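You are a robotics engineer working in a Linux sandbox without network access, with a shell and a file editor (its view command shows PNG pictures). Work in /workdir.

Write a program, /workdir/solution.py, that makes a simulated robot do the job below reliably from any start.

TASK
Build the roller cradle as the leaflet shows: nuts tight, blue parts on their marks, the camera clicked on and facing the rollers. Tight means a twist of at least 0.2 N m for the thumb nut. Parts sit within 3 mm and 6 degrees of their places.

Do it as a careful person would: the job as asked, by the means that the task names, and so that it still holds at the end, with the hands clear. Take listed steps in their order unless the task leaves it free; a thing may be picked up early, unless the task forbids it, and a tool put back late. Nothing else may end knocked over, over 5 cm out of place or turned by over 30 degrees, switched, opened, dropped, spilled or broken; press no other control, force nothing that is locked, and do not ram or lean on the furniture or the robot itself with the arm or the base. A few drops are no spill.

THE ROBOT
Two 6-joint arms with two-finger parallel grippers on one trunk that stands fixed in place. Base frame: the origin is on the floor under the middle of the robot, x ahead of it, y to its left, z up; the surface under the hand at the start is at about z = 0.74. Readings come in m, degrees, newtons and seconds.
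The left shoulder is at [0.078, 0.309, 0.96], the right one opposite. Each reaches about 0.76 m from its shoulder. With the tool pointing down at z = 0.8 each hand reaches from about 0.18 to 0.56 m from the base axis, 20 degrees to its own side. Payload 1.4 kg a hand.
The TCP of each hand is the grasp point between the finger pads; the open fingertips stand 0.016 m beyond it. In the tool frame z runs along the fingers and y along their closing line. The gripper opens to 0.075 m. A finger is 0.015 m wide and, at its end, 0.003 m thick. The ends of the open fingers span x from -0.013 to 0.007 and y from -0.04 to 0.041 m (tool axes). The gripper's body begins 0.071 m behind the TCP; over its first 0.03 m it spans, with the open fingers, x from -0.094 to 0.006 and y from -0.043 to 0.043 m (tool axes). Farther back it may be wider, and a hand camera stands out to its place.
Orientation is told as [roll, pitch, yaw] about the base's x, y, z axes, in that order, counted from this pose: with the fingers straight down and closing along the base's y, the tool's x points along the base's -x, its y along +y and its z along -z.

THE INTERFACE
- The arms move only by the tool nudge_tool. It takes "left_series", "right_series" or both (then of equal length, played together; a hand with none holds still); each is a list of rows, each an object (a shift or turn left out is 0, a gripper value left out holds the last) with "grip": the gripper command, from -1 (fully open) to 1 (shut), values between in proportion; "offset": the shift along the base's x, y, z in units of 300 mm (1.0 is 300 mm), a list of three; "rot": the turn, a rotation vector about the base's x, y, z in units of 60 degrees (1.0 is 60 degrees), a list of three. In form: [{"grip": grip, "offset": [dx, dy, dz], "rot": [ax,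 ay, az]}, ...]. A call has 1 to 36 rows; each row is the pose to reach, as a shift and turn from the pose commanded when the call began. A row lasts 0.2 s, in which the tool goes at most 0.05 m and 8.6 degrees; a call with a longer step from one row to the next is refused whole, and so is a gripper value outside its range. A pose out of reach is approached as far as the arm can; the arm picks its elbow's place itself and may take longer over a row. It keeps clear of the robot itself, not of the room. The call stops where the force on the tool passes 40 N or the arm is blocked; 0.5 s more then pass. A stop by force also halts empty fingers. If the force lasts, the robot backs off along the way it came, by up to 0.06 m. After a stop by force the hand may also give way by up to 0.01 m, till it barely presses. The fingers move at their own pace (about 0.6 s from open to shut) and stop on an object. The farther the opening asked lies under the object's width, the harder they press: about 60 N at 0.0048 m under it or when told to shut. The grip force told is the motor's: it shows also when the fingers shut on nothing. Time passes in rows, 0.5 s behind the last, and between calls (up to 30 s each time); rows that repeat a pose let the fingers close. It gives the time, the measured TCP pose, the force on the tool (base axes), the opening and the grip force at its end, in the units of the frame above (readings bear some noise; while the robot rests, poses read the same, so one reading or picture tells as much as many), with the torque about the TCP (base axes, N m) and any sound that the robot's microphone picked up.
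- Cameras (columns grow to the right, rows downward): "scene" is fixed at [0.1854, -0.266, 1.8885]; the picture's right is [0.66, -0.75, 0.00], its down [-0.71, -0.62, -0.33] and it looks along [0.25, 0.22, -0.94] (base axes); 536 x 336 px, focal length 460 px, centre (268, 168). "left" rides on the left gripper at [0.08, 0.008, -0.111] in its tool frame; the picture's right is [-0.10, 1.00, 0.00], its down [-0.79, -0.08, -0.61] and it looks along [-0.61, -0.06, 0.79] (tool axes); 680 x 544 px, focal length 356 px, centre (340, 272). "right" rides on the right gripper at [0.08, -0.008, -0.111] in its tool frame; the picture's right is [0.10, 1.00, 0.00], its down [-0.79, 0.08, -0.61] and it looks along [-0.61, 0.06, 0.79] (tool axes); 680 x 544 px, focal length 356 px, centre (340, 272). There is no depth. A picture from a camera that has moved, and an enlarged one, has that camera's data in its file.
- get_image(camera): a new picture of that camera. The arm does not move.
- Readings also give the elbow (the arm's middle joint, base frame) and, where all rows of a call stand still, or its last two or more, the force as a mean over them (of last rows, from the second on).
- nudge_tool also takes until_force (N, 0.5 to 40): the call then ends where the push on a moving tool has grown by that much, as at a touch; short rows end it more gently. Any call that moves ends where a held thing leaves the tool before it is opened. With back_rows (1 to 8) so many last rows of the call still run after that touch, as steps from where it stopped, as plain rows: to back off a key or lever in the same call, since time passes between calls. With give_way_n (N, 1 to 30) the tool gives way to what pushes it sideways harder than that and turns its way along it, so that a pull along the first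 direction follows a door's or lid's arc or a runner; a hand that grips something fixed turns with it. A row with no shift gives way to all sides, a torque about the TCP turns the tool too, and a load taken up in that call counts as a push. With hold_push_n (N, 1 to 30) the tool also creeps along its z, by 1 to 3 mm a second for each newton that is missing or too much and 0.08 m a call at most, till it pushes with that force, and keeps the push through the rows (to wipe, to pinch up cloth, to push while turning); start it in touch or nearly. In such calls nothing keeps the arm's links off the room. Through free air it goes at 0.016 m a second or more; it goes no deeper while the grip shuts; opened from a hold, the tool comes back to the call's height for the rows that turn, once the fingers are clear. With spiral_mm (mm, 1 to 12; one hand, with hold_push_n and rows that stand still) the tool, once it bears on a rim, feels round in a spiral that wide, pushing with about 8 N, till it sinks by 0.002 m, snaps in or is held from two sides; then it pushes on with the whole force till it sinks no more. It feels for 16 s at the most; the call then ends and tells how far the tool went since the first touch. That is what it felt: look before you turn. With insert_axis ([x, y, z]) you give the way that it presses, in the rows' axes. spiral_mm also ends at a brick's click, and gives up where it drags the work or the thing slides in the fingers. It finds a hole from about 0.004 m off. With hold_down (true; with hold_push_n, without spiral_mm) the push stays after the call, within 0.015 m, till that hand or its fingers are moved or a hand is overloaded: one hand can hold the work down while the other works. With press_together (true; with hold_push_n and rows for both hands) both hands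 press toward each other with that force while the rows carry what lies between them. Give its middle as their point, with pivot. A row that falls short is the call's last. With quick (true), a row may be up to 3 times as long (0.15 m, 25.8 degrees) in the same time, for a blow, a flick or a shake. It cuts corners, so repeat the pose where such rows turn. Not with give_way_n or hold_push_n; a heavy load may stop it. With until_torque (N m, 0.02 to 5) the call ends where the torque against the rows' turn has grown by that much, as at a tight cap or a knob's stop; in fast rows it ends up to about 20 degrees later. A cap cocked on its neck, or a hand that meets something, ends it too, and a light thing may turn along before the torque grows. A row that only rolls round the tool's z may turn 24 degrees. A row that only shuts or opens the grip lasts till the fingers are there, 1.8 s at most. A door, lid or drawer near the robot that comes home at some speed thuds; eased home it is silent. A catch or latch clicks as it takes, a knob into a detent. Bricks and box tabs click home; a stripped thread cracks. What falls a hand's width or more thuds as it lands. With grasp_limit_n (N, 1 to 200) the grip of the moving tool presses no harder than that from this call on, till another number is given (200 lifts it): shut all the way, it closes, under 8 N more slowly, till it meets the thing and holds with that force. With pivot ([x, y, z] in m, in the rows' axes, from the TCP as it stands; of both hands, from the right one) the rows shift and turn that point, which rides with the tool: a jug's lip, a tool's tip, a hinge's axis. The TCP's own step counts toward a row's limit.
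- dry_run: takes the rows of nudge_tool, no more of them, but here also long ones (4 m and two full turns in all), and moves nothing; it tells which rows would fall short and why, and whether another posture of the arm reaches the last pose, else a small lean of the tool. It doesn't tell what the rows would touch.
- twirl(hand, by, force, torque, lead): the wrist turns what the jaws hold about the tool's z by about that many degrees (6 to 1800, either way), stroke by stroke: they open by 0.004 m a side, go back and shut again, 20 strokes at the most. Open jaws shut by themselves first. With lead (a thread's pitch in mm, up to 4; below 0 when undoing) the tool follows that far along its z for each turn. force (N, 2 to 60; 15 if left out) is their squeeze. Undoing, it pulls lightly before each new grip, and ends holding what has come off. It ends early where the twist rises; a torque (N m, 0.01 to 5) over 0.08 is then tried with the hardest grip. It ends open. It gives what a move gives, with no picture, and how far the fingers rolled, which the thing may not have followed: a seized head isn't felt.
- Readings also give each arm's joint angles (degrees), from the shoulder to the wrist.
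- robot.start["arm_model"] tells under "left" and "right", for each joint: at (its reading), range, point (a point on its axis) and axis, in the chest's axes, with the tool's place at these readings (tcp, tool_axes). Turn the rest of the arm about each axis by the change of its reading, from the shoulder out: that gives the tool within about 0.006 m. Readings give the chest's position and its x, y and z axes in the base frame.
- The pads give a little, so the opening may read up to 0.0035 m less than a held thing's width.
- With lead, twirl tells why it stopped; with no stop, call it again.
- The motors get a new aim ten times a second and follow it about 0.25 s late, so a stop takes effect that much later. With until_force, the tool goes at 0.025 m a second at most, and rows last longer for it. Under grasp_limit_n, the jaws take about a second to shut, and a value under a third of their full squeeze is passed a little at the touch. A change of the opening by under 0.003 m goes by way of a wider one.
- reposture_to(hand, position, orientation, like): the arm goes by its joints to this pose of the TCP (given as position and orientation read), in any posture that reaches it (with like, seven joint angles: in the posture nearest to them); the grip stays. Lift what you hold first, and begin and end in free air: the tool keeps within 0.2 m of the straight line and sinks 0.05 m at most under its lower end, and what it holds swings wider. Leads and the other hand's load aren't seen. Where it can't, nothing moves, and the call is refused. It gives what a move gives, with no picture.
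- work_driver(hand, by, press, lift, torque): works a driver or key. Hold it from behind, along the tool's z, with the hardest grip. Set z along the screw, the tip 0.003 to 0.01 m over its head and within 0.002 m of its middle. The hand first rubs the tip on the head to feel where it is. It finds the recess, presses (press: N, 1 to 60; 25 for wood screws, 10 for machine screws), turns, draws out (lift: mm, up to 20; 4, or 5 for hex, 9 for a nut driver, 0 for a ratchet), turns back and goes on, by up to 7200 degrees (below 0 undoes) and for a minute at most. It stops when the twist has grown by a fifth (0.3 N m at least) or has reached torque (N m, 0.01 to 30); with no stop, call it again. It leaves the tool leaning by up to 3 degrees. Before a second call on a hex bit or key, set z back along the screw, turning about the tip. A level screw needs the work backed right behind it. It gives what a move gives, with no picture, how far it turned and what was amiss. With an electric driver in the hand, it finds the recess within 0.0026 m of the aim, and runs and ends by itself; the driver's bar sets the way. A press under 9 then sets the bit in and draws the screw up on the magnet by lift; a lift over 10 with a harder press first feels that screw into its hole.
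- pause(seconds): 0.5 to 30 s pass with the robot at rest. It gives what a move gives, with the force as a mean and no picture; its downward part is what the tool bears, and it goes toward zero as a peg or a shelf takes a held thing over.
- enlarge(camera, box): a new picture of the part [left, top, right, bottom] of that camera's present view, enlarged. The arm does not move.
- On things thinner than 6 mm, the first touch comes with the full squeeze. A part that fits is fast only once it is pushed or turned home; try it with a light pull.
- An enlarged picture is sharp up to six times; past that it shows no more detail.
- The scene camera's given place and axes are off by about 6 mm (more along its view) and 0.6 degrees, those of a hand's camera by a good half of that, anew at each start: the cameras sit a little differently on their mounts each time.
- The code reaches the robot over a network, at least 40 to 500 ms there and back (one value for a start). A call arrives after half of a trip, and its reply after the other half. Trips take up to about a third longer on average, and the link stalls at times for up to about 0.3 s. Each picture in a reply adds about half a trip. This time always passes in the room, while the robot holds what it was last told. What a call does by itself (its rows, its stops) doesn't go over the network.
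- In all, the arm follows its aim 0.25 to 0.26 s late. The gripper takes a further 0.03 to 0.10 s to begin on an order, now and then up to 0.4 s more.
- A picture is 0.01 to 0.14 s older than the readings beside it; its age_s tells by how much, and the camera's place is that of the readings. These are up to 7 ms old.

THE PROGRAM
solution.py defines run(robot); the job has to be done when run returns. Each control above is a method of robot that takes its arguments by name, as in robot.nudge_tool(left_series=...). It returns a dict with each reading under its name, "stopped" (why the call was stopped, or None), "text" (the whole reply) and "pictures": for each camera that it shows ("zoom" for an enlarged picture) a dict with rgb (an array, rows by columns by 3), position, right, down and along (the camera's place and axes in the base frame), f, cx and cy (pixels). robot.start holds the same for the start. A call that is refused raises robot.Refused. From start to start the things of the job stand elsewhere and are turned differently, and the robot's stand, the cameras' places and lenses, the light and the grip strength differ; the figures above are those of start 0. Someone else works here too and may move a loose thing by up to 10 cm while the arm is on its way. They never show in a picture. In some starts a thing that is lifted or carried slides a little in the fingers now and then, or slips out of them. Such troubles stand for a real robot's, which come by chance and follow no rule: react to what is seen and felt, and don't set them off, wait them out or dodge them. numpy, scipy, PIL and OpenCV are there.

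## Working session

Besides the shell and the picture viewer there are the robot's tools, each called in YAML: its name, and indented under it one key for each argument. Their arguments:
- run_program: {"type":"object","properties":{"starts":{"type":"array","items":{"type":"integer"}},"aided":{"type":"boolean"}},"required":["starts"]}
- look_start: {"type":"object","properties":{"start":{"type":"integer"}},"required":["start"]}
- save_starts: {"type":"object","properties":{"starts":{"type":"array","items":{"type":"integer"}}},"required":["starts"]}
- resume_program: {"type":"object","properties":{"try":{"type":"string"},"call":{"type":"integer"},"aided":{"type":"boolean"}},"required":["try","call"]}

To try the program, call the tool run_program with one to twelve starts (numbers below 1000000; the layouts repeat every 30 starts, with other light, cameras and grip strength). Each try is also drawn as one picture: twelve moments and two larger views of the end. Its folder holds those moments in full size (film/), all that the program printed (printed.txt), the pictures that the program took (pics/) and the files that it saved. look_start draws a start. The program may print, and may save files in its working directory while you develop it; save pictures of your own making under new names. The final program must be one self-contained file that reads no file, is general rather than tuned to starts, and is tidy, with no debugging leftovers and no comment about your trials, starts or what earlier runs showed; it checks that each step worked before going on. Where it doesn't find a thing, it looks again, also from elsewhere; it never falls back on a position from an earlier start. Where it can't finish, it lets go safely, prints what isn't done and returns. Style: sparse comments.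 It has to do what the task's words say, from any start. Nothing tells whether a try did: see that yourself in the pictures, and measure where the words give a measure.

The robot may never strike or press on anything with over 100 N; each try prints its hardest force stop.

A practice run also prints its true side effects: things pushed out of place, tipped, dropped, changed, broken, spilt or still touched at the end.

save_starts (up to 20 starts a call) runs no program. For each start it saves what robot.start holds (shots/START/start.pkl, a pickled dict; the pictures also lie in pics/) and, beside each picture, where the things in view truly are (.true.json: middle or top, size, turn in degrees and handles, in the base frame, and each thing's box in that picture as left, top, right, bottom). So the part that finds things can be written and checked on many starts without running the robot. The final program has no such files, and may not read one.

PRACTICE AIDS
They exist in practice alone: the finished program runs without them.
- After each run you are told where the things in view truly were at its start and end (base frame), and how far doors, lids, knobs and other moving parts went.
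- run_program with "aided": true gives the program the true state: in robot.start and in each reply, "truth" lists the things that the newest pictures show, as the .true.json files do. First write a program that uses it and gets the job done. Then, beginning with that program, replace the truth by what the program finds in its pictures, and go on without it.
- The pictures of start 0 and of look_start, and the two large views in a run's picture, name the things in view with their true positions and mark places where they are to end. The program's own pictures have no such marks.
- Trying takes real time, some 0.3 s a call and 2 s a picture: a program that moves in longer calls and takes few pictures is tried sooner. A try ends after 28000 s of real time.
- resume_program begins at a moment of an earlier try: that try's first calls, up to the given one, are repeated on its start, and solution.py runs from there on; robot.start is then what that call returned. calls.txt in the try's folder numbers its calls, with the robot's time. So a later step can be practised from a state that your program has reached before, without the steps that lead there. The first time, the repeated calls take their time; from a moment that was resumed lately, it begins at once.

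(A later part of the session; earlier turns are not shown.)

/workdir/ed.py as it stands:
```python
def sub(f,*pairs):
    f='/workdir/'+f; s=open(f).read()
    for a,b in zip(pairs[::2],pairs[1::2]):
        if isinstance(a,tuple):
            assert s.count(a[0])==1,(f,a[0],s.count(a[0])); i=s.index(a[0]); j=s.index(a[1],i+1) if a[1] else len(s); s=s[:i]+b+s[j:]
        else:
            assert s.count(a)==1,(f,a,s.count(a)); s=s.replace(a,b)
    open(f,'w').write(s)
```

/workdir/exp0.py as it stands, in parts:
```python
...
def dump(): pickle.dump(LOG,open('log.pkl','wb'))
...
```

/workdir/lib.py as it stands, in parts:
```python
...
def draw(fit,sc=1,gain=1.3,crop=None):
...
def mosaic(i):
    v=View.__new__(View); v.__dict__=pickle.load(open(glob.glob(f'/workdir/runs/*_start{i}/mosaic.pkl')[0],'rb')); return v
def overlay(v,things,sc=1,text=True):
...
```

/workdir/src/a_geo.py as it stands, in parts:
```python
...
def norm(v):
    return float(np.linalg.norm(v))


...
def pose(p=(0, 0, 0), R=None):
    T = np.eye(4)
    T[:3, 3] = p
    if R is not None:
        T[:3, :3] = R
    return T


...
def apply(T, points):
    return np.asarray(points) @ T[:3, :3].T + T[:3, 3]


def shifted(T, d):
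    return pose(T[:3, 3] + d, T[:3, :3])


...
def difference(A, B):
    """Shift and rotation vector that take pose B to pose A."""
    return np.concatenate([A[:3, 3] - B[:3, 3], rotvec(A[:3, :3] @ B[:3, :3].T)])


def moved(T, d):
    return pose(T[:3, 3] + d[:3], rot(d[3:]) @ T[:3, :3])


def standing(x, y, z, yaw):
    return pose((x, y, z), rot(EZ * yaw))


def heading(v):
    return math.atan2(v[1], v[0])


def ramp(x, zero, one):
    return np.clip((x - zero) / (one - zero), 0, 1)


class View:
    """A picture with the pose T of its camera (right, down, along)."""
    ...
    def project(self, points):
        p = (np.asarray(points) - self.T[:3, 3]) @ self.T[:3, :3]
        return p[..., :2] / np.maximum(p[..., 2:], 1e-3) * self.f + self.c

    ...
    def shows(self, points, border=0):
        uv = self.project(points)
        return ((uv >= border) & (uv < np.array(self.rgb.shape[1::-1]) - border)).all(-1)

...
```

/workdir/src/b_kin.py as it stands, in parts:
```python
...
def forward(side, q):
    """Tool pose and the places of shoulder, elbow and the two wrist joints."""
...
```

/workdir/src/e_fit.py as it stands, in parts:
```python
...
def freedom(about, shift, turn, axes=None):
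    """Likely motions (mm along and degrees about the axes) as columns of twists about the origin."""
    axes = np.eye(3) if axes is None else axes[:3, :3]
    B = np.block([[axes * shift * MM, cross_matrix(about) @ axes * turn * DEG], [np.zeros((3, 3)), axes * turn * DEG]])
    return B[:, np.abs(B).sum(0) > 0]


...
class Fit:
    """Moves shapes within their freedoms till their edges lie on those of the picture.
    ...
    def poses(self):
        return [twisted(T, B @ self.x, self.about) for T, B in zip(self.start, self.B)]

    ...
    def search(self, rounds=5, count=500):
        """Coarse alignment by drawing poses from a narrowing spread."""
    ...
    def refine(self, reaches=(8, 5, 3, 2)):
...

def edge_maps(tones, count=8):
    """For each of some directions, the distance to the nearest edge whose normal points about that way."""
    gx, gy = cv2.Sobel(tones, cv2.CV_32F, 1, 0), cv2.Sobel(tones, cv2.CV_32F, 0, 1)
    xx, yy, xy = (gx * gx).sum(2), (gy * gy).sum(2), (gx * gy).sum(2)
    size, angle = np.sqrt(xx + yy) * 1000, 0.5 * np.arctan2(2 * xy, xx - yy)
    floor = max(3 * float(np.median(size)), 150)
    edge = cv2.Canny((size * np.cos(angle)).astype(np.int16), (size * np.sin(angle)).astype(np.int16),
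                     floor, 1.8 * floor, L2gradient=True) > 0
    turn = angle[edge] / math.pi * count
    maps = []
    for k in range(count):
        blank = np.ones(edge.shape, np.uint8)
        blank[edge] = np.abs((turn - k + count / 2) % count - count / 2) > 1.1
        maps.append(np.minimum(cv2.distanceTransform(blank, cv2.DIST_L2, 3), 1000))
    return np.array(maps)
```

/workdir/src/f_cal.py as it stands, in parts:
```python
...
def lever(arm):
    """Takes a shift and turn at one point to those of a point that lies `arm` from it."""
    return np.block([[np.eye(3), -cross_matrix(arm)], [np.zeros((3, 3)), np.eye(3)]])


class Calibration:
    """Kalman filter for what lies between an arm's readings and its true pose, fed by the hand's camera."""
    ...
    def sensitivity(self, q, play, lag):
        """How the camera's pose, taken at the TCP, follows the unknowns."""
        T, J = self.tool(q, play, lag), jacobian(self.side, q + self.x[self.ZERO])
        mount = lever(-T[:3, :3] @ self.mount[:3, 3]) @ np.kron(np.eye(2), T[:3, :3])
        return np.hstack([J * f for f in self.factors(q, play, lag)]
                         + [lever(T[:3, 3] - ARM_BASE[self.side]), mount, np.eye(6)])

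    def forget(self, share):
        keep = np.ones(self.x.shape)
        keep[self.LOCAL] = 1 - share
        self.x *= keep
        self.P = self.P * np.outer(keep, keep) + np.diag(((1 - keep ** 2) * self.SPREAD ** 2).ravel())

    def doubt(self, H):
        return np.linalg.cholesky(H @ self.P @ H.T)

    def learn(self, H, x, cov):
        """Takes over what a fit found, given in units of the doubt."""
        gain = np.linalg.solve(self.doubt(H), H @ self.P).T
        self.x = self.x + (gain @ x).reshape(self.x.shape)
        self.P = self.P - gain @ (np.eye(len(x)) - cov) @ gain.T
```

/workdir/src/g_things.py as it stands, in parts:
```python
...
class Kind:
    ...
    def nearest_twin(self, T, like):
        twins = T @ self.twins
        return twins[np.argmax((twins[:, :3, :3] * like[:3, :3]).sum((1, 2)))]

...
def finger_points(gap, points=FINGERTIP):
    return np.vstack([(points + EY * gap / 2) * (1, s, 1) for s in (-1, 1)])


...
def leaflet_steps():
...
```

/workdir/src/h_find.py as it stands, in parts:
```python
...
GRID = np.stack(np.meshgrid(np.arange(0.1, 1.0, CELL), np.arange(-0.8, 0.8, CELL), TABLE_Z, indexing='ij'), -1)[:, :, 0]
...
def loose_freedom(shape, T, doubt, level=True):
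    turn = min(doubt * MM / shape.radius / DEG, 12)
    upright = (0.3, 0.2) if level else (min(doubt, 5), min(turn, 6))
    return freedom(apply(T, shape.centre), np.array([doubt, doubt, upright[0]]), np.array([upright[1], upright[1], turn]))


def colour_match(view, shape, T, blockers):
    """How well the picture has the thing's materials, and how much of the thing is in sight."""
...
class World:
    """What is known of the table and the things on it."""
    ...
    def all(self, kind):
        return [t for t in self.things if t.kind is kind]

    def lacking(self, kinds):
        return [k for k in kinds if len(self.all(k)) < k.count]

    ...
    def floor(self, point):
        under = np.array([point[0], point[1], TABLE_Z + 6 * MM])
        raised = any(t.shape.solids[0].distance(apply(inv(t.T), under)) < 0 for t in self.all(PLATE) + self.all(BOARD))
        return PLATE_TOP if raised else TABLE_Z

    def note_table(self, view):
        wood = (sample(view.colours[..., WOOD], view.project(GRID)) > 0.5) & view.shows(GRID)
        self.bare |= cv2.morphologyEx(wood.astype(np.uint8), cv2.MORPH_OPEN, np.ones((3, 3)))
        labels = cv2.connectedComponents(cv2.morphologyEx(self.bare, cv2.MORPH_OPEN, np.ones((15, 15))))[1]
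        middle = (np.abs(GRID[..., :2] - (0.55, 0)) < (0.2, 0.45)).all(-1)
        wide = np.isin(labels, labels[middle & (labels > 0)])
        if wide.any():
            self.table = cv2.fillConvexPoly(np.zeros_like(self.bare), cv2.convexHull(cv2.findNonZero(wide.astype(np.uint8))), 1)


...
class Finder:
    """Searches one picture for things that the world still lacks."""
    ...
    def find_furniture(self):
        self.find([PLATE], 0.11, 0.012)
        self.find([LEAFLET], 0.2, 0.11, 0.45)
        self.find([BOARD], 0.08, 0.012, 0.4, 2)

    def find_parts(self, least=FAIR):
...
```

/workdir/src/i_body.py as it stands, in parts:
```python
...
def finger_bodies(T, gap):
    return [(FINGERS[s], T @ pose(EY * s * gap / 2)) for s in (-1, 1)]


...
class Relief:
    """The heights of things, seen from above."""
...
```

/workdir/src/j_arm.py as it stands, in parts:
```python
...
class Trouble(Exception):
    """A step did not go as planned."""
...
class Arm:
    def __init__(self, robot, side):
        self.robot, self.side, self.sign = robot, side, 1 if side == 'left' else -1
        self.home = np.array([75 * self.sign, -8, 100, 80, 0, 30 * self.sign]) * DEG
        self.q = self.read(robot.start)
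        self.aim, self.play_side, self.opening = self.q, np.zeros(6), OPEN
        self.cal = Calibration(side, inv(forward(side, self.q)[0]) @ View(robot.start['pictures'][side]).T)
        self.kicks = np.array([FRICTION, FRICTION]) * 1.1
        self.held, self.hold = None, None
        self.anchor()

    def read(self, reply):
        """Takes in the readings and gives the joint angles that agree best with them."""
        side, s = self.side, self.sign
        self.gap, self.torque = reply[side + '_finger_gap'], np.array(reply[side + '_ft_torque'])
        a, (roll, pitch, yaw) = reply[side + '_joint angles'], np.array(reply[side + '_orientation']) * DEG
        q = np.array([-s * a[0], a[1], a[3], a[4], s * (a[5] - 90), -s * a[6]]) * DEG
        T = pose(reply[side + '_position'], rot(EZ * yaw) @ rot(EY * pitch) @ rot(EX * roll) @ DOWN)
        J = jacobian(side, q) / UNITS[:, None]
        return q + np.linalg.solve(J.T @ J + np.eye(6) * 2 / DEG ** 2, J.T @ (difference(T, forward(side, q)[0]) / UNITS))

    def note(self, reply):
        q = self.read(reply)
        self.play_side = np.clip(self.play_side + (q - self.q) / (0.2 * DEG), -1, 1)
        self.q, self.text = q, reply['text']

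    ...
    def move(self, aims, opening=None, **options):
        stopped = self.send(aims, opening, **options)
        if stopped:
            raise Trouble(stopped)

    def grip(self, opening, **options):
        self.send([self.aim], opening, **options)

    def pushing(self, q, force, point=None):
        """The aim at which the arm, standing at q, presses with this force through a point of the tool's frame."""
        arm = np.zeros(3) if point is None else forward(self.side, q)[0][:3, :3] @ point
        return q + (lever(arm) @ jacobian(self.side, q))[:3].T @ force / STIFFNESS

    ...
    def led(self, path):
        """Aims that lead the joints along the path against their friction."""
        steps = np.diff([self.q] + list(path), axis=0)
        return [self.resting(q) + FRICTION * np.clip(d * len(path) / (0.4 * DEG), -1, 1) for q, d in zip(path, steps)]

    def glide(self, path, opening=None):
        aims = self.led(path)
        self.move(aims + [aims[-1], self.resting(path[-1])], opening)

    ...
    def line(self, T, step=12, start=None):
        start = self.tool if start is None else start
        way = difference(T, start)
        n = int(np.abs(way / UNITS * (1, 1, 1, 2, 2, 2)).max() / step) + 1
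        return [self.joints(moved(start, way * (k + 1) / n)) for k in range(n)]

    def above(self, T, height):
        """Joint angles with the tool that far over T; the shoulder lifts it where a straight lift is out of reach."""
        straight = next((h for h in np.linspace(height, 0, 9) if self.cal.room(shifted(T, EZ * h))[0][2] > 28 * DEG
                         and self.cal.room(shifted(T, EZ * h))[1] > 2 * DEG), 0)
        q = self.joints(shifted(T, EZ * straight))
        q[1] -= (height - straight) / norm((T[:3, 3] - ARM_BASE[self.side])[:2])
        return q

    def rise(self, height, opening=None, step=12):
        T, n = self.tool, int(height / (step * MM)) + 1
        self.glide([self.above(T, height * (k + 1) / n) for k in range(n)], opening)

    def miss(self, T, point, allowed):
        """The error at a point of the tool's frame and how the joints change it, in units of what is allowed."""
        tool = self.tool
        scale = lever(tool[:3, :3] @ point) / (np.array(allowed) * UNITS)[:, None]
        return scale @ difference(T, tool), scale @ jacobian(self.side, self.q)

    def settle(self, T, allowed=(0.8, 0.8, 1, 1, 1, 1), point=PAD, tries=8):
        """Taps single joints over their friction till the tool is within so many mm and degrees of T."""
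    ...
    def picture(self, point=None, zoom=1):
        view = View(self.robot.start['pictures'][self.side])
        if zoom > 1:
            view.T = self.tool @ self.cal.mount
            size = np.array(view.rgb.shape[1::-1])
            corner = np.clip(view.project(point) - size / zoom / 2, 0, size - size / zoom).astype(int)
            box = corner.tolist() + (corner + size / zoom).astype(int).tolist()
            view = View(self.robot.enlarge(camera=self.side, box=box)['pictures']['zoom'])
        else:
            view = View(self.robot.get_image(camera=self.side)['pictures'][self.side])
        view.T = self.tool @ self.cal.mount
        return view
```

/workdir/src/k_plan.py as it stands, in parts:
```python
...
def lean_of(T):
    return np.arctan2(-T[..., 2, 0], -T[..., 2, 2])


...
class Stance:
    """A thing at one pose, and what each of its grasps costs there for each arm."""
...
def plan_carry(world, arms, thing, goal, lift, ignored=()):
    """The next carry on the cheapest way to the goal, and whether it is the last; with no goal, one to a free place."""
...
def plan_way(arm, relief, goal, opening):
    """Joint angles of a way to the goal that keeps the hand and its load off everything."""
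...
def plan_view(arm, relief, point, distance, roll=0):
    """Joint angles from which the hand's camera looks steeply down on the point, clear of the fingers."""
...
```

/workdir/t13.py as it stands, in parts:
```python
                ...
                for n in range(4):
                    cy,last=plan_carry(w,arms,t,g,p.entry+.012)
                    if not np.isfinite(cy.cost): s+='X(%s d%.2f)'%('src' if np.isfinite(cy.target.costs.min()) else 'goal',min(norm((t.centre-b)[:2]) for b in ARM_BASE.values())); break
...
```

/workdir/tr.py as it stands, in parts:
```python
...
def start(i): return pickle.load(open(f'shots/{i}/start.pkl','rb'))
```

View /workdir/start0/pics/000_scene.png

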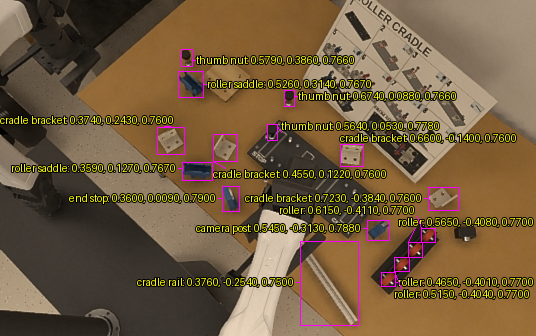

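```bash
cd /workdir && cat > src/l_eyes.py <<'EOF'


# ---------------------------------------------------------------- looking

class Eyes:
    """Keeps the world and the arms' calibration in step with the pictures."""

    def __init__(self, robot):
        self.robot, self.world = robot, World()
        self.arms = [Arm(robot, 'left'), Arm(robot, 'right')]
        self.plate = None

    def travel(self, arm, q, opening=None):
        for other in self.arms:
            if other is not arm and q is not arm.home:
                self.park(other)
        arm.glide(plan_way(arm, Relief(self.world.bodies(arm.held)), q, opening), opening)

    def park(self, arm):
        if np.abs(arm.q - arm.home).max() > 3 * DEG:
            self.travel(arm, arm.home)

    def scene_view(self):
        """The scene camera's picture, pieced together from enlargements."""
        view = View(self.robot.get_image(camera='scene')['pictures']['scene'])
        size = np.array(view.rgb.shape[1::-1])
        k = int(np.clip(math.ceil(1000 * norm(view.T[:3, 3] - (0.5, 0, TABLE_Z)) / view.f), 2, 4))
        tiles, counts = np.unique(view.project(GRID[16:310:7, 30:-50:9]).reshape(-1, 2) * k // size, axis=0, return_counts=True)
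        view.rgb = cv2.resize(view.rgb, None, fx=k, fy=k, interpolation=cv2.INTER_CUBIC)
        for tile in tiles[(counts > 8) & (tiles >= 0).all(1) & (tiles < k).all(1)].astype(int):
            left, top, right, bottom = box = np.concatenate([tile * size, (tile + 1) * size])
            sharp = np.asarray(self.robot.enlarge(camera='scene', box=(box / k).tolist())['pictures']['zoom']['rgb'])
            coarse = view.rgb[top:bottom, left:right]
            coarse[:] = np.minimum(cv2.resize(sharp, size) * coarse.mean((0, 1)) / sharp.mean((0, 1)), 255)
        view.f, view.c = view.f * k, (view.c + 0.5) * k - 0.5
        return view

    def robot_bodies(self, looking=None):
        bodies = [body for arm in self.arms if arm is not looking for body in arm.bodies()]
        if looking:
            bodies += finger_bodies(looking.tool, looking.gap) + [(PALM, looking.tool)]
        return bodies

    def blockers(self, arm, *but):
        if arm and arm.held:
            arm.held.T = arm.carried
        return self.robot_bodies(arm) + [t.body for t in self.world.things if t not in but and t.kind not in (PLATE, BOARD)]

    def see_fingers(self, arm, view):
        cal, tool = arm.cal, arm.tool
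        H = np.eye(cal.x.size)[6 * cal.CAMERA:6 * cal.CAMERA + 6]
        B = -lever(-view.T[:3, 3]) @ np.kron(np.eye(2), tool[:3, :3]) @ cal.doubt(H)
        fit = Fit(view, finger_bodies(tool, arm.gap), [(B, (0, 1)), (freedom(tool[:3, 3], 0.5, 0.3), (0, 1))], [(PALM, tool)])
        if fit.search().refine().support.min() > 0.4:
            cal.learn(H, fit.x[:6], fit.cov[:6, :6])
            view.T = arm.tool @ cal.mount
        return fit

    def see(self, arm, view, things, least=0.5):
        """Fits the things and the camera's pose together; gives the first one's score, or None if it is hidden."""
        first, blockers = things[0], self.blockers(arm, *things)
        bodies = [(t.shape, self.world.settled(t)) for t in things]
        if colour_match(view, *bodies[0], blockers)[1] < (0.08 if first is self.plate else 0.2):
            return None
        freedoms = [(loose_freedom(*body, t.doubt, t.level), [k]) for k, (t, body) in enumerate(zip(things, bodies)) if t.doubt]
        if arm:
            H = arm.cal.sensitivity(*arm.state)
            freedoms.append((-lever(-arm.tool[:3, 3]) @ arm.cal.doubt(H), range(len(things))))
        fit = best_fit(view, bodies, freedoms, blockers)
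        score = fit.support[0] * ramp(colour_match(view, first.shape, fit.poses()[0], blockers)[0], 0.25, 0.6)
        if score > least:
            if arm:
                arm.cal.learn(H, fit.x[-6:], fit.cov[-6:, -6:])
                before, view.T = view.T, arm.tool @ arm.cal.mount
            for thing, T, support in zip(things, fit.poses(), fit.support):
                if thing.doubt and support > least:
                    thing.T = view.T @ inv(before) @ T if arm else T
        return score

    def see_hold(self, arm, view):
        """Finds how the held thing sits in the fingers."""
        tool, thing, blockers = arm.tool, arm.held, self.blockers(arm, arm.held)
        fits = []
        for slide in (1, 4):
            B = freedom(apply(tool, PAD), np.array([1.5 * slide, 0.6, 1.5 * slide]), np.array([1.2, 3 * slide, 1.2]), tool)
            fits.append(best_fit(view, [(thing.shape, arm.carried)], [(B, [0])], blockers))
            if fits[-1].support[0] > 0.7:
                break
        fit = max(fits, key=lambda f: f.support[0])
        if fit.support[0] < 0.4:
            raise Trouble(f'the {thing.kind.name} is not seen in the fingers')
        arm.hold = inv(tool) @ fit.poses()[0]

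    def look(self, arm, point=None, zoom=1):
        view = arm.picture(point, zoom)
        self.see(arm, view, [self.plate] + [t for t in self.world.things if t.built and view.shows(t.centre)])
        if arm.held:
            self.see_hold(arm, view)
        return view

    def calibrate(self, arm):
        for x, distance, roll in ((60, 0.3, 0), (0, 0.26, 70), (110, 0.24, -70), (60, 0.22, 20)):
            point = apply(self.plate.T, -EX * arm.sign * x * MM)
            q = plan_view(arm, Relief(self.world.bodies()), point, distance, roll * arm.sign)
            if q is not None:
                self.travel(arm, q, 0.05)
                view = arm.picture()
                self.see_fingers(arm, view)
                self.see(arm, view, [self.plate])

    def survey(self):
        for arm in self.arms:
            self.park(arm)
        finder = Finder(self.world, self.scene_view(), self.robot_bodies())
        finder.find_furniture()
        if self.world.lacking([PLATE]):
            raise Trouble('the plate is not found')
        self.plate = self.world.all(PLATE)[0]
        T = PLATE.nearest_twin(self.plate.T, standing(0, 0, 0, -math.pi / 2))
        self.plate.T, self.plate.doubt, self.plate.built = standing(*T[:2, 3], PLATE_TOP, heading(T[:, 0])), 0, False
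        finder.find_parts()
        for arm in self.arms:
            self.calibrate(arm)
EOF
cat > src/m_job.py <<'EOF'


# ---------------------------------------------------------------- the job

class Job(Eyes):
    def __init__(self, robot):
        super().__init__(robot)
        self.steps = leaflet_steps()

    def choose(self, places):
        """The loose thing that suits the first of these places best, with the others in mind."""
        world, kind = self.world, places[0].kind
        things = [t for t in world.all(kind) if not t.built]
        if not things:
            raise Trouble(f'no loose {kind.name} is found')
        sources = [Stance(self.arms, kind, t.T, Relief(world.bodies(t))).costs for t in things]
        relief = Relief(world.bodies(*things))
        targets = [Stance(self.arms, kind, p.goal(self.plate), relief).costs for p in places if p.kind is kind][:len(things)]
        costs = np.array([[min((s + t).min(), s.min() + t.min() + 2 * REGRASP, 99) for s in sources] for t in targets])
        costs[0] *= 1.1
        return things[min(itertools.permutations(range(len(things))), key=lambda p: sum(c[i] for c, i in zip(costs, p)))[0]]

    def clearance(self, thing, T, tool):
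        """How far the tool must rise for its fingertips to be level with the thing's top."""
        return max(apply(T, thing.shape.corners)[:, 2].max() - apply(tool, finger_points(0))[:, 2].min(), 0)

    def pick(self, thing, carry):
        arm, kind = carry.arm, thing.kind

        def grasp():
            return kind.nearest_twin(thing.T, carry.start) @ carry.grasp

        height = self.clearance(thing, thing.T, grasp())
        self.travel(arm, arm.above(grasp(), height + 0.025), carry.opening)
        if (self.see(arm, self.look(arm), [thing]) or 0) < 0.5:
            raise Trouble(f'the {kind.name} is not where it was')
        thing.doubt = 2.0
        arm.glide([arm.above(grasp(), height + 0.005)])
        arm.settle(shifted(grasp(), EZ * (height + 0.003)), (1.5, 1.5, 2.5, 1.5, 1.5, 1.5))
        arm.glide(arm.line(shifted(grasp(), EZ * 0.002), 8))
        if (self.see(arm, self.look(arm, thing.centre, 1.5), [thing], 0.4) or 0) < 0.4:
            raise Trouble(f'the {kind.name} is not between the fingers')
        arm.settle(grasp())
        before = inv(arm.tool) @ kind.nearest_twin(thing.T, carry.start)
        arm.grip(0)
        if not -4.5 * MM < arm.gap - carry.width < 2 * MM:
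            raise Trouble(f'the {kind.name} is not gripped')
        slide = difference(before @ carry.grasp, np.eye(4)) * (1, 0, 1, 0, 1, 0)
        arm.held, arm.hold = thing, moved(np.eye(4), slide) @ inv(carry.grasp)
        arm.rise(0.04)
        self.look(arm, apply(arm.carried, thing.shape.centre), 1.8)

    def bring(self, carry, height):
        arm = carry.arm
        self.travel(arm, arm.above(carry.end @ inv(arm.hold), height))

    def align(self, arm, goal, height, allowed=0.4):
        """Holds the thing so far above its goal, by sight."""
        for _ in range(5):
            self.look(arm, apply(goal(), EZ * (height + 0.01)), 1.8)
            T, point = shifted(goal(), EZ * height) @ inv(arm.hold), arm.hold[:3, 3]
            limits = np.array([allowed, allowed, 0.8, 1, 1, 0.7])
            if np.abs(arm.miss(T, point, limits)[0]).max() < 1.5:
                return
            arm.settle(T, limits, point)

    def press(self, arm, goal, force):
        """Lowers the thing toward its goal and gives how far it stays above that."""
        path = arm.line(goal @ inv(arm.hold), 3)
        arm.move(arm.led(path) + [arm.pushing(path[-1], -EZ * force, arm.hold[:3, 3])] * 2)
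        return (arm.carried - goal)[2, 3]

    def let_go(self, arm, opening):
        thing, thing.T = arm.held, arm.carried
        arm.held = None
        arm.move([arm.q])
        arm.grip(opening)
        arm.rise(self.clearance(thing, thing.T, arm.tool) + 0.02, step=8)

    def seat(self, place, carry):
        arm, thing = carry.arm, carry.arm.held

        def goal():
            return place.kind.nearest_twin(place.goal(self.plate), carry.end)

        self.bring(carry, place.entry + 0.015)
        for _ in range(4):
            self.align(arm, goal, place.entry + 0.002)
            arm.settle(shifted(goal(), EZ * (place.entry - 0.003)) @ inv(arm.hold), (0.5, 0.5, 1.2, 1, 1, 1), arm.hold[:3, 3], 3)
            if self.press(arm, goal(), 3) < 0.002:
                break
            arm.rise(place.entry + 0.004 - (arm.carried - goal())[2, 3])
        else:
            raise Trouble(f'the {place.kind.name} does not go in')
        self.look(arm, apply(goal(), EZ * 0.02), 1.8)
        self.let_go(arm, carry.release)
        thing.T, thing.built, thing.doubt, place.thing = goal(), True, 1.0, thing
        self.look(arm, thing.centre, 1.8)

    def build(self, place, places):
        thing = self.choose(places)
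        carry, last = plan_carry(self.world, self.arms, thing, place.goal(self.plate), place.entry + 0.012)
        self.pick(thing, carry)
        self.seat(place, carry)
EOF
python3 - <<'EOF'
from ed import sub
sub('src/e_fit.py','''def edge_maps(''','''def best_fit(view, bodies, freedoms, blockers):
    """A fit from where the bodies are believed to be or, if that is poor, from a search."""
    fits = [Fit(view, bodies, freedoms, blockers).refine()]
    if fits[0].support[0] < 0.8:
        fits.append(Fit(view, bodies, freedoms, blockers).search().refine())
    return max(fits, key=lambda fit: fit.support @ fit.seen / (fit.seen.sum() + 1) - 0.002 * fit.x @ fit.x)


def edge_maps(''')
sub('src/h_find.py','''    def note_table(self''','''    def settled(self, thing):
        """The thing's pose, put flat on its floor if it lies loose and level."""
        kind, centre = thing.kind, thing.centre
        if thing.built or not thing.level or not kind.pinches or kind is ROLLER and centre[2] > self.floor(centre) + 0.024:
            return thing.T
        twins = thing.T @ kind.twins
        rest = max(kind.rests, key=lambda r: (twins[:, 2, :3] @ r[2, :3]).max())
        twin = twins[np.argmax(twins[:, 2, :3] @ rest[2, :3])]
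        return kind.nearest_twin(standing(*centre[:2], self.floor(centre), heading((twin @ inv(rest))[:, 0])) @ rest, thing.T)

    def note_table(self''',"upright = (0.3, 0.2) if level","upright = (0.7, 0.4) if level")
sub('src/j_arm.py',"        self.q, self.text = q,","        self.cal.forget(1 - 0.97 * math.exp(-norm(q - self.q) / (40 * DEG)))\n        self.q, self.text = q,")
sub('src/m_job.py',"        thing, thing.T = arm.held, arm.carried\n        arm.held = None","        thing = arm.held\n        thing.T, arm.held = arm.carried, None")
EOF
cat > dev.py <<'EOF'
# dev harness: logging, overlays, checkpoints
import sys, os, io, time, pickle, traceback, functools
os.environ['OPENBLAS_NUM_THREADS']='1'
import lib
from lib import *
cv2.setNumThreads(1)
S=type('S',(),{})(); S.n=0; S.t=0; S.pic=0; S.depth=0; S.job=None; S.f=None; S.truth=None; S.ck=0
def log(*a):
    if S.f is None: S.f=open('log.txt','a',buffering=1)
    print('%4d %6.1f %s'%(S.n,S.t,' '*S.depth)+' '.join(str(x) for x in a),file=S.f)
def f1(v,n=1): return '['+' '.join('%.*f'%(n,x) for x in np.ravel(v))+']'
class Rob:
    def __init__(s,r): s.r=r; s.start=r.start; s.Refused=r.Refused
    def __getattr__(s,name):
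        f=getattr(s.r,name)
        def g(**k):
            S.n+=1
            try: r=f(**k)
            except s.Refused as e: log('REFUSED',name,e); raise
            S.t=r.get('t',S.t) or S.t; S.last=r
            if r.get('truth'): S.truth=r['truth']
            if name in('get_image','enlarge'): S.pic+=1
            else:
                h=k.get('hand') or ('left' if 'left_series' in k else 'right')
                x=[l for l in r['text'].replace('\n','. ').split('. ') if any(w in l.lower() for w in('sound','heard','click','thud','crack','reach'))]
                log('.',name[:5],h[0],len(k.get(h+'_series',())),f1(np.array(r[h+'_position'])*1e3),'F',f1(r[h+'_force'],0),'Tz %.2f'%r[h+'_ft_torque'][2],'gap %.1f %.0fN'%(r[h+'_finger_gap']*1e3,r[h+'_gripper_force']),'STOP '+r['stopped'] if r['stopped'] else '',*x)
            return r
        return g
def show(x):
    if isinstance(x,Thing): return '<%s %s>'%(x.kind.name,f1(x.centre*1e3,0))
    if isinstance(x,Place): return '<at %s %s>'%(x.kind.name,f1(x.local[:2,3]*1e3,0))
    if isinstance(x,Arm): return x.side
    if isinstance(x,Carry): return '<carry %s %.1f w%.0f o%.0f r%.0f lean %.0f>%.0f>'%(x.arm.side,x.cost,x.width*1e3,x.opening*1e3,x.release*1e3,lean_of(x.start@x.grasp)/DEG,lean_of(x.end@x.grasp)/DEG)
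    if isinstance(x,(float,np.floating)): return '%.4g'%x
    if isinstance(x,(bool,np.bool_,int,str)): return str(x)
    if isinstance(x,(tuple,list)) and x and isinstance(x[0],(Thing,Carry)): return show(x[0])
    return ''
def trace(o,*names):
    for n in names:
        if not hasattr(o,n): continue
        def mk(f,n):
            def g(*a,**k):
                log('>',n,*[s for s in map(show,a) if s]); S.depth+=1; c=time.process_time()
                try: r=f(*a,**k)
                except Trouble as e:
                    if not hasattr(e,'told'): e.told=1; log('TROUBLE',e)
                    raise
                finally: S.depth-=1
                c=time.process_time()-c
                if show(r) or c>3: log('<',n,show(r),'cpu %.0f'%c if c>3 else '')
                return r
            return g
        setattr(o,n,mk(getattr(o,n),n))
KINDS=PARTS+[PLATE,LEAFLET,BOARD,RACK,FULL_RACK]
def nm(s): return next((k.name.split()[-1] for k in KINDS if k.shape is s),'?')
_bf=lib.best_fit
def bf(view,bodies,freedoms,blockers,*a,**k):
    fit=_bf(view,bodies,freedoms,blockers,*a,**k); n=nm(bodies[0][0])
    os.makedirs('o',exist_ok=True); cv2.imwrite('o/%04d_%s.jpg'%(S.n,n),draw(fit)[...,::-1],[cv2.IMWRITE_JPEG_QUALITY,90])
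    c=pose(bodies[0][0].centre) if n!='plate' else inv(bodies[0][1])@view.T@pose(EZ*.15)
    log('fit',n,'sup %.2f seen %d'%(fit.support[0],fit.seen[0]),'d',f1(difference(fit.poses()[0]@c,bodies[0][1]@c)/UNITS),'x2 %.0f'%(fit.x@fit.x))
    return fit
lib.best_fit=bf
_st=Arm.settle
def st(self,T,allowed=(0.8,0.8,1,1,1,1),point=PAD,*a,**k):
    n=S.n; m0=self.miss(T,point,np.ones(6))[0]; r=_st(self,T,allowed,point,*a,**k); log('settle',S.n-n,f1(m0),'->',f1(self.miss(T,point,np.ones(6))[0]),'' if r else 'FAIL'); return r
Arm.settle=st
_pic=Arm.picture
def pic(self,*a,**k):
    v=_pic(self,*a,**k); os.makedirs('s',exist_ok=True)
    with open('s/%04d.pkl'%S.n,'wb') as f:
        w=S.job.world; b,t=w.bare,w.table; w.bare,w.table=np.packbits(b),np.packbits(t)
        Pk(f).dump((S.job,self.side,v.T,v.f,v.c,cv2.imencode('.jpg',v.rgb,[cv2.IMWRITE_JPEG_QUALITY,97,cv2.IMWRITE_JPEG_SAMPLING_FACTOR,0x111111])[1])); w.bare,w.table=b,t
    return v
Arm.picture=pic
class Pk(pickle.Pickler):
    def persistent_id(s,o):
        if isinstance(o,Rob): return 'r'
        if isinstance(o,Kind): return 'k%d'%KINDS.index(o)
        if isinstance(o,Shape): return 's%d'%[k.shape for k in KINDS].index(o)
def load(path,robot=None):
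    class U(pickle.Unpickler):
        def persistent_load(s,p): return robot if p=='r' else KINDS[int(p[1:])] if p[0]=='k' else KINDS[int(p[1:])].shape
    return U(open(path,'rb')).load()
def snap(run,n):
    job,side,T,f,c,jpg=load(glob.glob('/workdir/runs/%s/s/%04d.pkl'%(run,n))[0]); v=View.__new__(View); v.T,v.f,v.c,v.rgb=T,f,c,cv2.imdecode(jpg,1)
    w=job.world; w.bare,w.table=[np.unpackbits(x).reshape(GRID.shape[:2]) for x in (w.bare,w.table)]
    return job,job.arms[side=='right'],v
def checkpoint(extra=None):
    with open('ck%04d.pkl'%S.n,'wb') as f: Pk(f).dump((S.job,extra))
    log('CHECKPOINT',S.n)
trace(Job,'survey','calibrate','choose','pick','bring','align','press','let_go','seat','build','travel','set_down','recover','screw','stroke','tighten','search','review','inspect','click','clear','fetch','drag')
trace(lib,'plan_carry')
def main(robot,fn,ck=None):
    r=Rob(robot); t0=time.time()
    try:
        if ck: S.job,extra=load(glob.glob('/workdir/runs/'+ck)[0],r); S.n=int(ck[-8:-4])
        else: S.job,extra=Job(r),None
        fn(S.job,extra)
    except Exception: log(traceback.format_exc()); print(traceback.format_exc()[-400:])
    print('calls',S.n,'pics',S.pic,'t %.0f real %.0f cpu %.0f'%(S.t,time.time()-t0,time.process_time()))
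EOF
python3 - <<'EOF'
from ed import sub
sub('src/j_arm.py',"        self.cal = Calibration(side, inv(forward(side, self.q)[0]) @ View(robot.start['pictures'][side]).T)","        self.first_view = View(robot.start['pictures'][side])\n        self.cal = Calibration(side, inv(forward(side, self.q)[0]) @ self.first_view.T)",
"""        view = View(self.robot.start['pictures'][self.side])
        if zoom > 1:
""","""        if zoom > 1:
            view = copy.copy(self.first_view)
""")
sub('dev.py',"        else: S.job,extra=Job(r),None\n","        else:\n            S.job,extra=Job(r),None\n            for a in S.job.arms: a.first_view.rgb=np.zeros(a.first_view.rgb.shape[:2]+(0,),np.uint8)\n")
EOF
cat > solution.py <<'EOF'
import sys; sys.path.insert(0,'/workdir')
from dev import *
def go(job,x):
    job.survey(); checkpoint()
    log([k.name for k in job.world.lacking(PARTS)])
    ps=job.steps[0]
    for i,p in enumerate(ps): job.build(p,ps[i:]); checkpoint()
def run(robot): main(robot,go)
EOF
python3 -c "import dev" && python3 t13.py 0 1 2 3 5 6 7 8 9; df -h /workdir | tail -1
```

```text
0 no plate
1 0.55 11s brL2 brR0 brL0L1 brR0R0 nuL1 nuR0 nuL0 raR1 saL3 saR1 roX(src d0.55) roR0R1 roR0R3 roR0 stL0 poR0
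2 no plate
3 no plate
5 0.39 2s brL0 brR0 brL1 brR0 nuL0 nuL0 nuL0 raL0 saL0 saL0 roX(src d0.53) roR0 roR0 roR0 stL0 poR0
6 0.46 2s brL0 brR0 brL0 brR0 nuL0 nuR1 nuL0 raR0 saL0 saL1 roR2 roR0 roR0 roR0 stL0 poR0
7 0.45 5s brL0 brR3 brL0 brR0 nuL0 nuL0 nuL0 raL0 saL0 saL0 roR0L0 roR1 roR0 roR0 stL0 poR0
8 0.50 6s brL0 brR3 brL1L0 brR0 nuL0 nuR0 nuL0 raR0 saR0 saL2 roR1L3 roR2 roR2 roR0 stL0 poR0
9 no plate
/dev/vda        252G  3.8G   78G   5% /
```

run_program:
  starts: [5,6]

```text
start 5: the program ran to its end; ended at 290 s after 189 calls; force stops 0; side effects: none; picture: runs/010_start5/film.png
truly, at the start (base frame, m): cradle bracket middle [0.573, 0.244, 0.76], turned -80.0 degrees; cradle bracket middle [0.522, 0.515, 0.76], turned -29.0 degrees; cradle bracket middle [0.47, -0.218, 0.76], turned -26.0 degrees; cradle bracket middle [0.29, -0.253, 0.76], turned 159.0 degrees; cradle rail middle [0.237, 0.073, 0.75], turned 61.0 degrees; roller saddle middle [0.414, 0.487, 0.767], turned -103.0 degrees; roller middle [0.44, -0.334, 0.77], turned -76.0 degrees; roller middle [0.489, -0.322, 0.77], turned -76.0 degrees; roller saddle middle [0.377, 0.206, 0.767], turned -177.0 degrees; roller middle [0.537, -0.31, 0.77], turned -76.0 degrees; roller middle [0.586, -0.298, 0.77], turned -76.0 degrees; end stop middle [0.226, 0.248, 0.79], turned -173.0 degrees; camera post middle [0.347, -0.418, 0.788], turned 179.0 degrees; thumb nut middle [0.455, 0.276, 0.766], turned 41.0 degrees; thumb nut middle [0.418, 0.356, 0.778], turned -170.0 degrees; thumb nut middle [0.57, 0.404, 0.766], turned -51.0 degrees
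truly, at the end (base frame, m): cradle bracket middle [0.369, 0.095, 0.772], turned 89.0 degrees; cradle bracket middle [0.43, 0.095, 0.772], turned -90.0 degrees; cradle bracket middle [0.37, -0.095, 0.772], turned 91.0 degrees; cradle bracket middle [0.43, -0.095, 0.772], turned -90.0 degrees; cradle rail middle [0.237, 0.073, 0.75], turned 61.0 degrees; roller saddle middle [0.414, 0.487, 0.767], turned -103.0 degrees; roller middle [0.489, -0.322, 0.77], turned -76.0 degrees; roller saddle middle [0.377, 0.206, 0.767], turned -177.0 degrees; roller middle [0.537, -0.31, 0.77], turned -76.0 degrees; roller middle [0.586, -0.298, 0.77], turned -76.0 degrees; end stop middle [0.226, 0.248, 0.79], turned -173.0 degrees; thumb nut middle [0.455, 0.276, 0.766], turned 41.0 degrees; thumb nut middle [0.418, 0.356, 0.778], turned -170.0 degrees; thumb nut middle [0.57, 0.404, 0.766], turned -51.0 degrees; thumb nut middle [0.225, 0.347, 0.766], turned 114.0 degrees; camera middle [0.213, -0.279, 0.755], turned 142.0 degrees
calls 189 pics 50 t 289 real 331 cpu 18

start 6: the program ran to its end; ended at 142 s after 88 calls; force stops 0; side effects: none; picture: runs/010_start6/film.png
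truly, at the start (base frame, m): cradle bracket middle [0.668, 0.35, 0.76], turned 9.0 degrees; cradle bracket middle [0.334, 0.169, 0.76], turned -32.0 degrees; cradle bracket middle [0.406, -0.289, 0.76], turned 22.0 degrees; cradle bracket middle [0.278, -0.259, 0.76], turned -178.0 degrees; cradle rail middle [0.267, -0.049, 0.75], turned 87.0 degrees; roller saddle middle [0.304, 0.405, 0.767], turned -40.0 degrees; roller middle [0.41, -0.469, 0.77], turned -72.0 degrees; roller middle [0.458, -0.454, 0.77], turned -72.0 degrees; roller saddle middle [0.495, 0.402, 0.767], turned 125.0 degrees; roller middle [0.506, -0.439, 0.77], turned -72.0 degrees; roller middle [0.553, -0.424, 0.77], turned -72.0 degrees; end stop middle [0.331, 0.297, 0.79], turned -2.0 degrees; camera post middle [0.266, -0.514, 0.788], turned -51.0 degrees; thumb nut middle [0.512, 0.167, 0.766], turned 127.0 degrees; thumb nut middle [0.39, 0.324, 0.766], turned -34.0 degrees; thumb nut middle [0.282, 0.258, 0.766], turned 114.0 degrees
truly, at the end (base frame, m): cradle bracket middle [0.48, 0.045, 0.772], turned -90.0 degrees; cradle bracket middle [0.334, 0.169, 0.76], turned -32.0 degrees; cradle bracket middle [0.406, -0.289, 0.76], turned 22.0 degrees; cradle bracket middle [0.278, -0.259, 0.76], turned -178.0 degrees; cradle rail middle [0.267, -0.049, 0.75], turned 87.0 degrees; roller saddle middle [0.304, 0.405, 0.767], turned -40.0 degrees; roller middle [0.41, -0.469, 0.77], turned -72.0 degrees; roller middle [0.458, -0.454, 0.77], turned -72.0 degrees; roller saddle middle [0.495, 0.402, 0.767], turned 125.0 degrees; roller middle [0.506, -0.439, 0.77], turned -72.0 degrees; roller middle [0.553, -0.424, 0.77], turned -72.0 degrees; end stop middle [0.331, 0.297, 0.79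], turned -2.0 degrees; camera post middle [0.266, -0.514, 0.788], turned -51.0 degrees; thumb nut middle [0.512, 0.167, 0.766], turned 127.0 degrees; thumb nut middle [0.39, 0.324, 0.766], turned -34.0 degrees; thumb nut middle [0.282, 0.258, 0.766], turned 114.0 degrees

    arm.glide(arm.line(shifted(grasp(), EZ * 0.002), 8))
    ~~~~~~~~~^^^^^^^^^^^^^^^^^^^^^^^^^^^^^^^^^^^^^^^^^^^
  File "/workdir/src/j_arm.py", line 118, in glide
    self.move(aims + [aims[-1], self.resting(path[-1])], opening)
    ~~~~~~~~~^^^^^^^^^^^^^^^^^^^^^^^^^^^^^^^^^^^^^^^^^^^^^^^^^^^^
  File "/workdir/src/j_arm.py", line 98, in move
    raise Trouble(stopped)
lib.Trouble: out of reach

calls 88 pics 32 t 142 real 158 cpu 13
```

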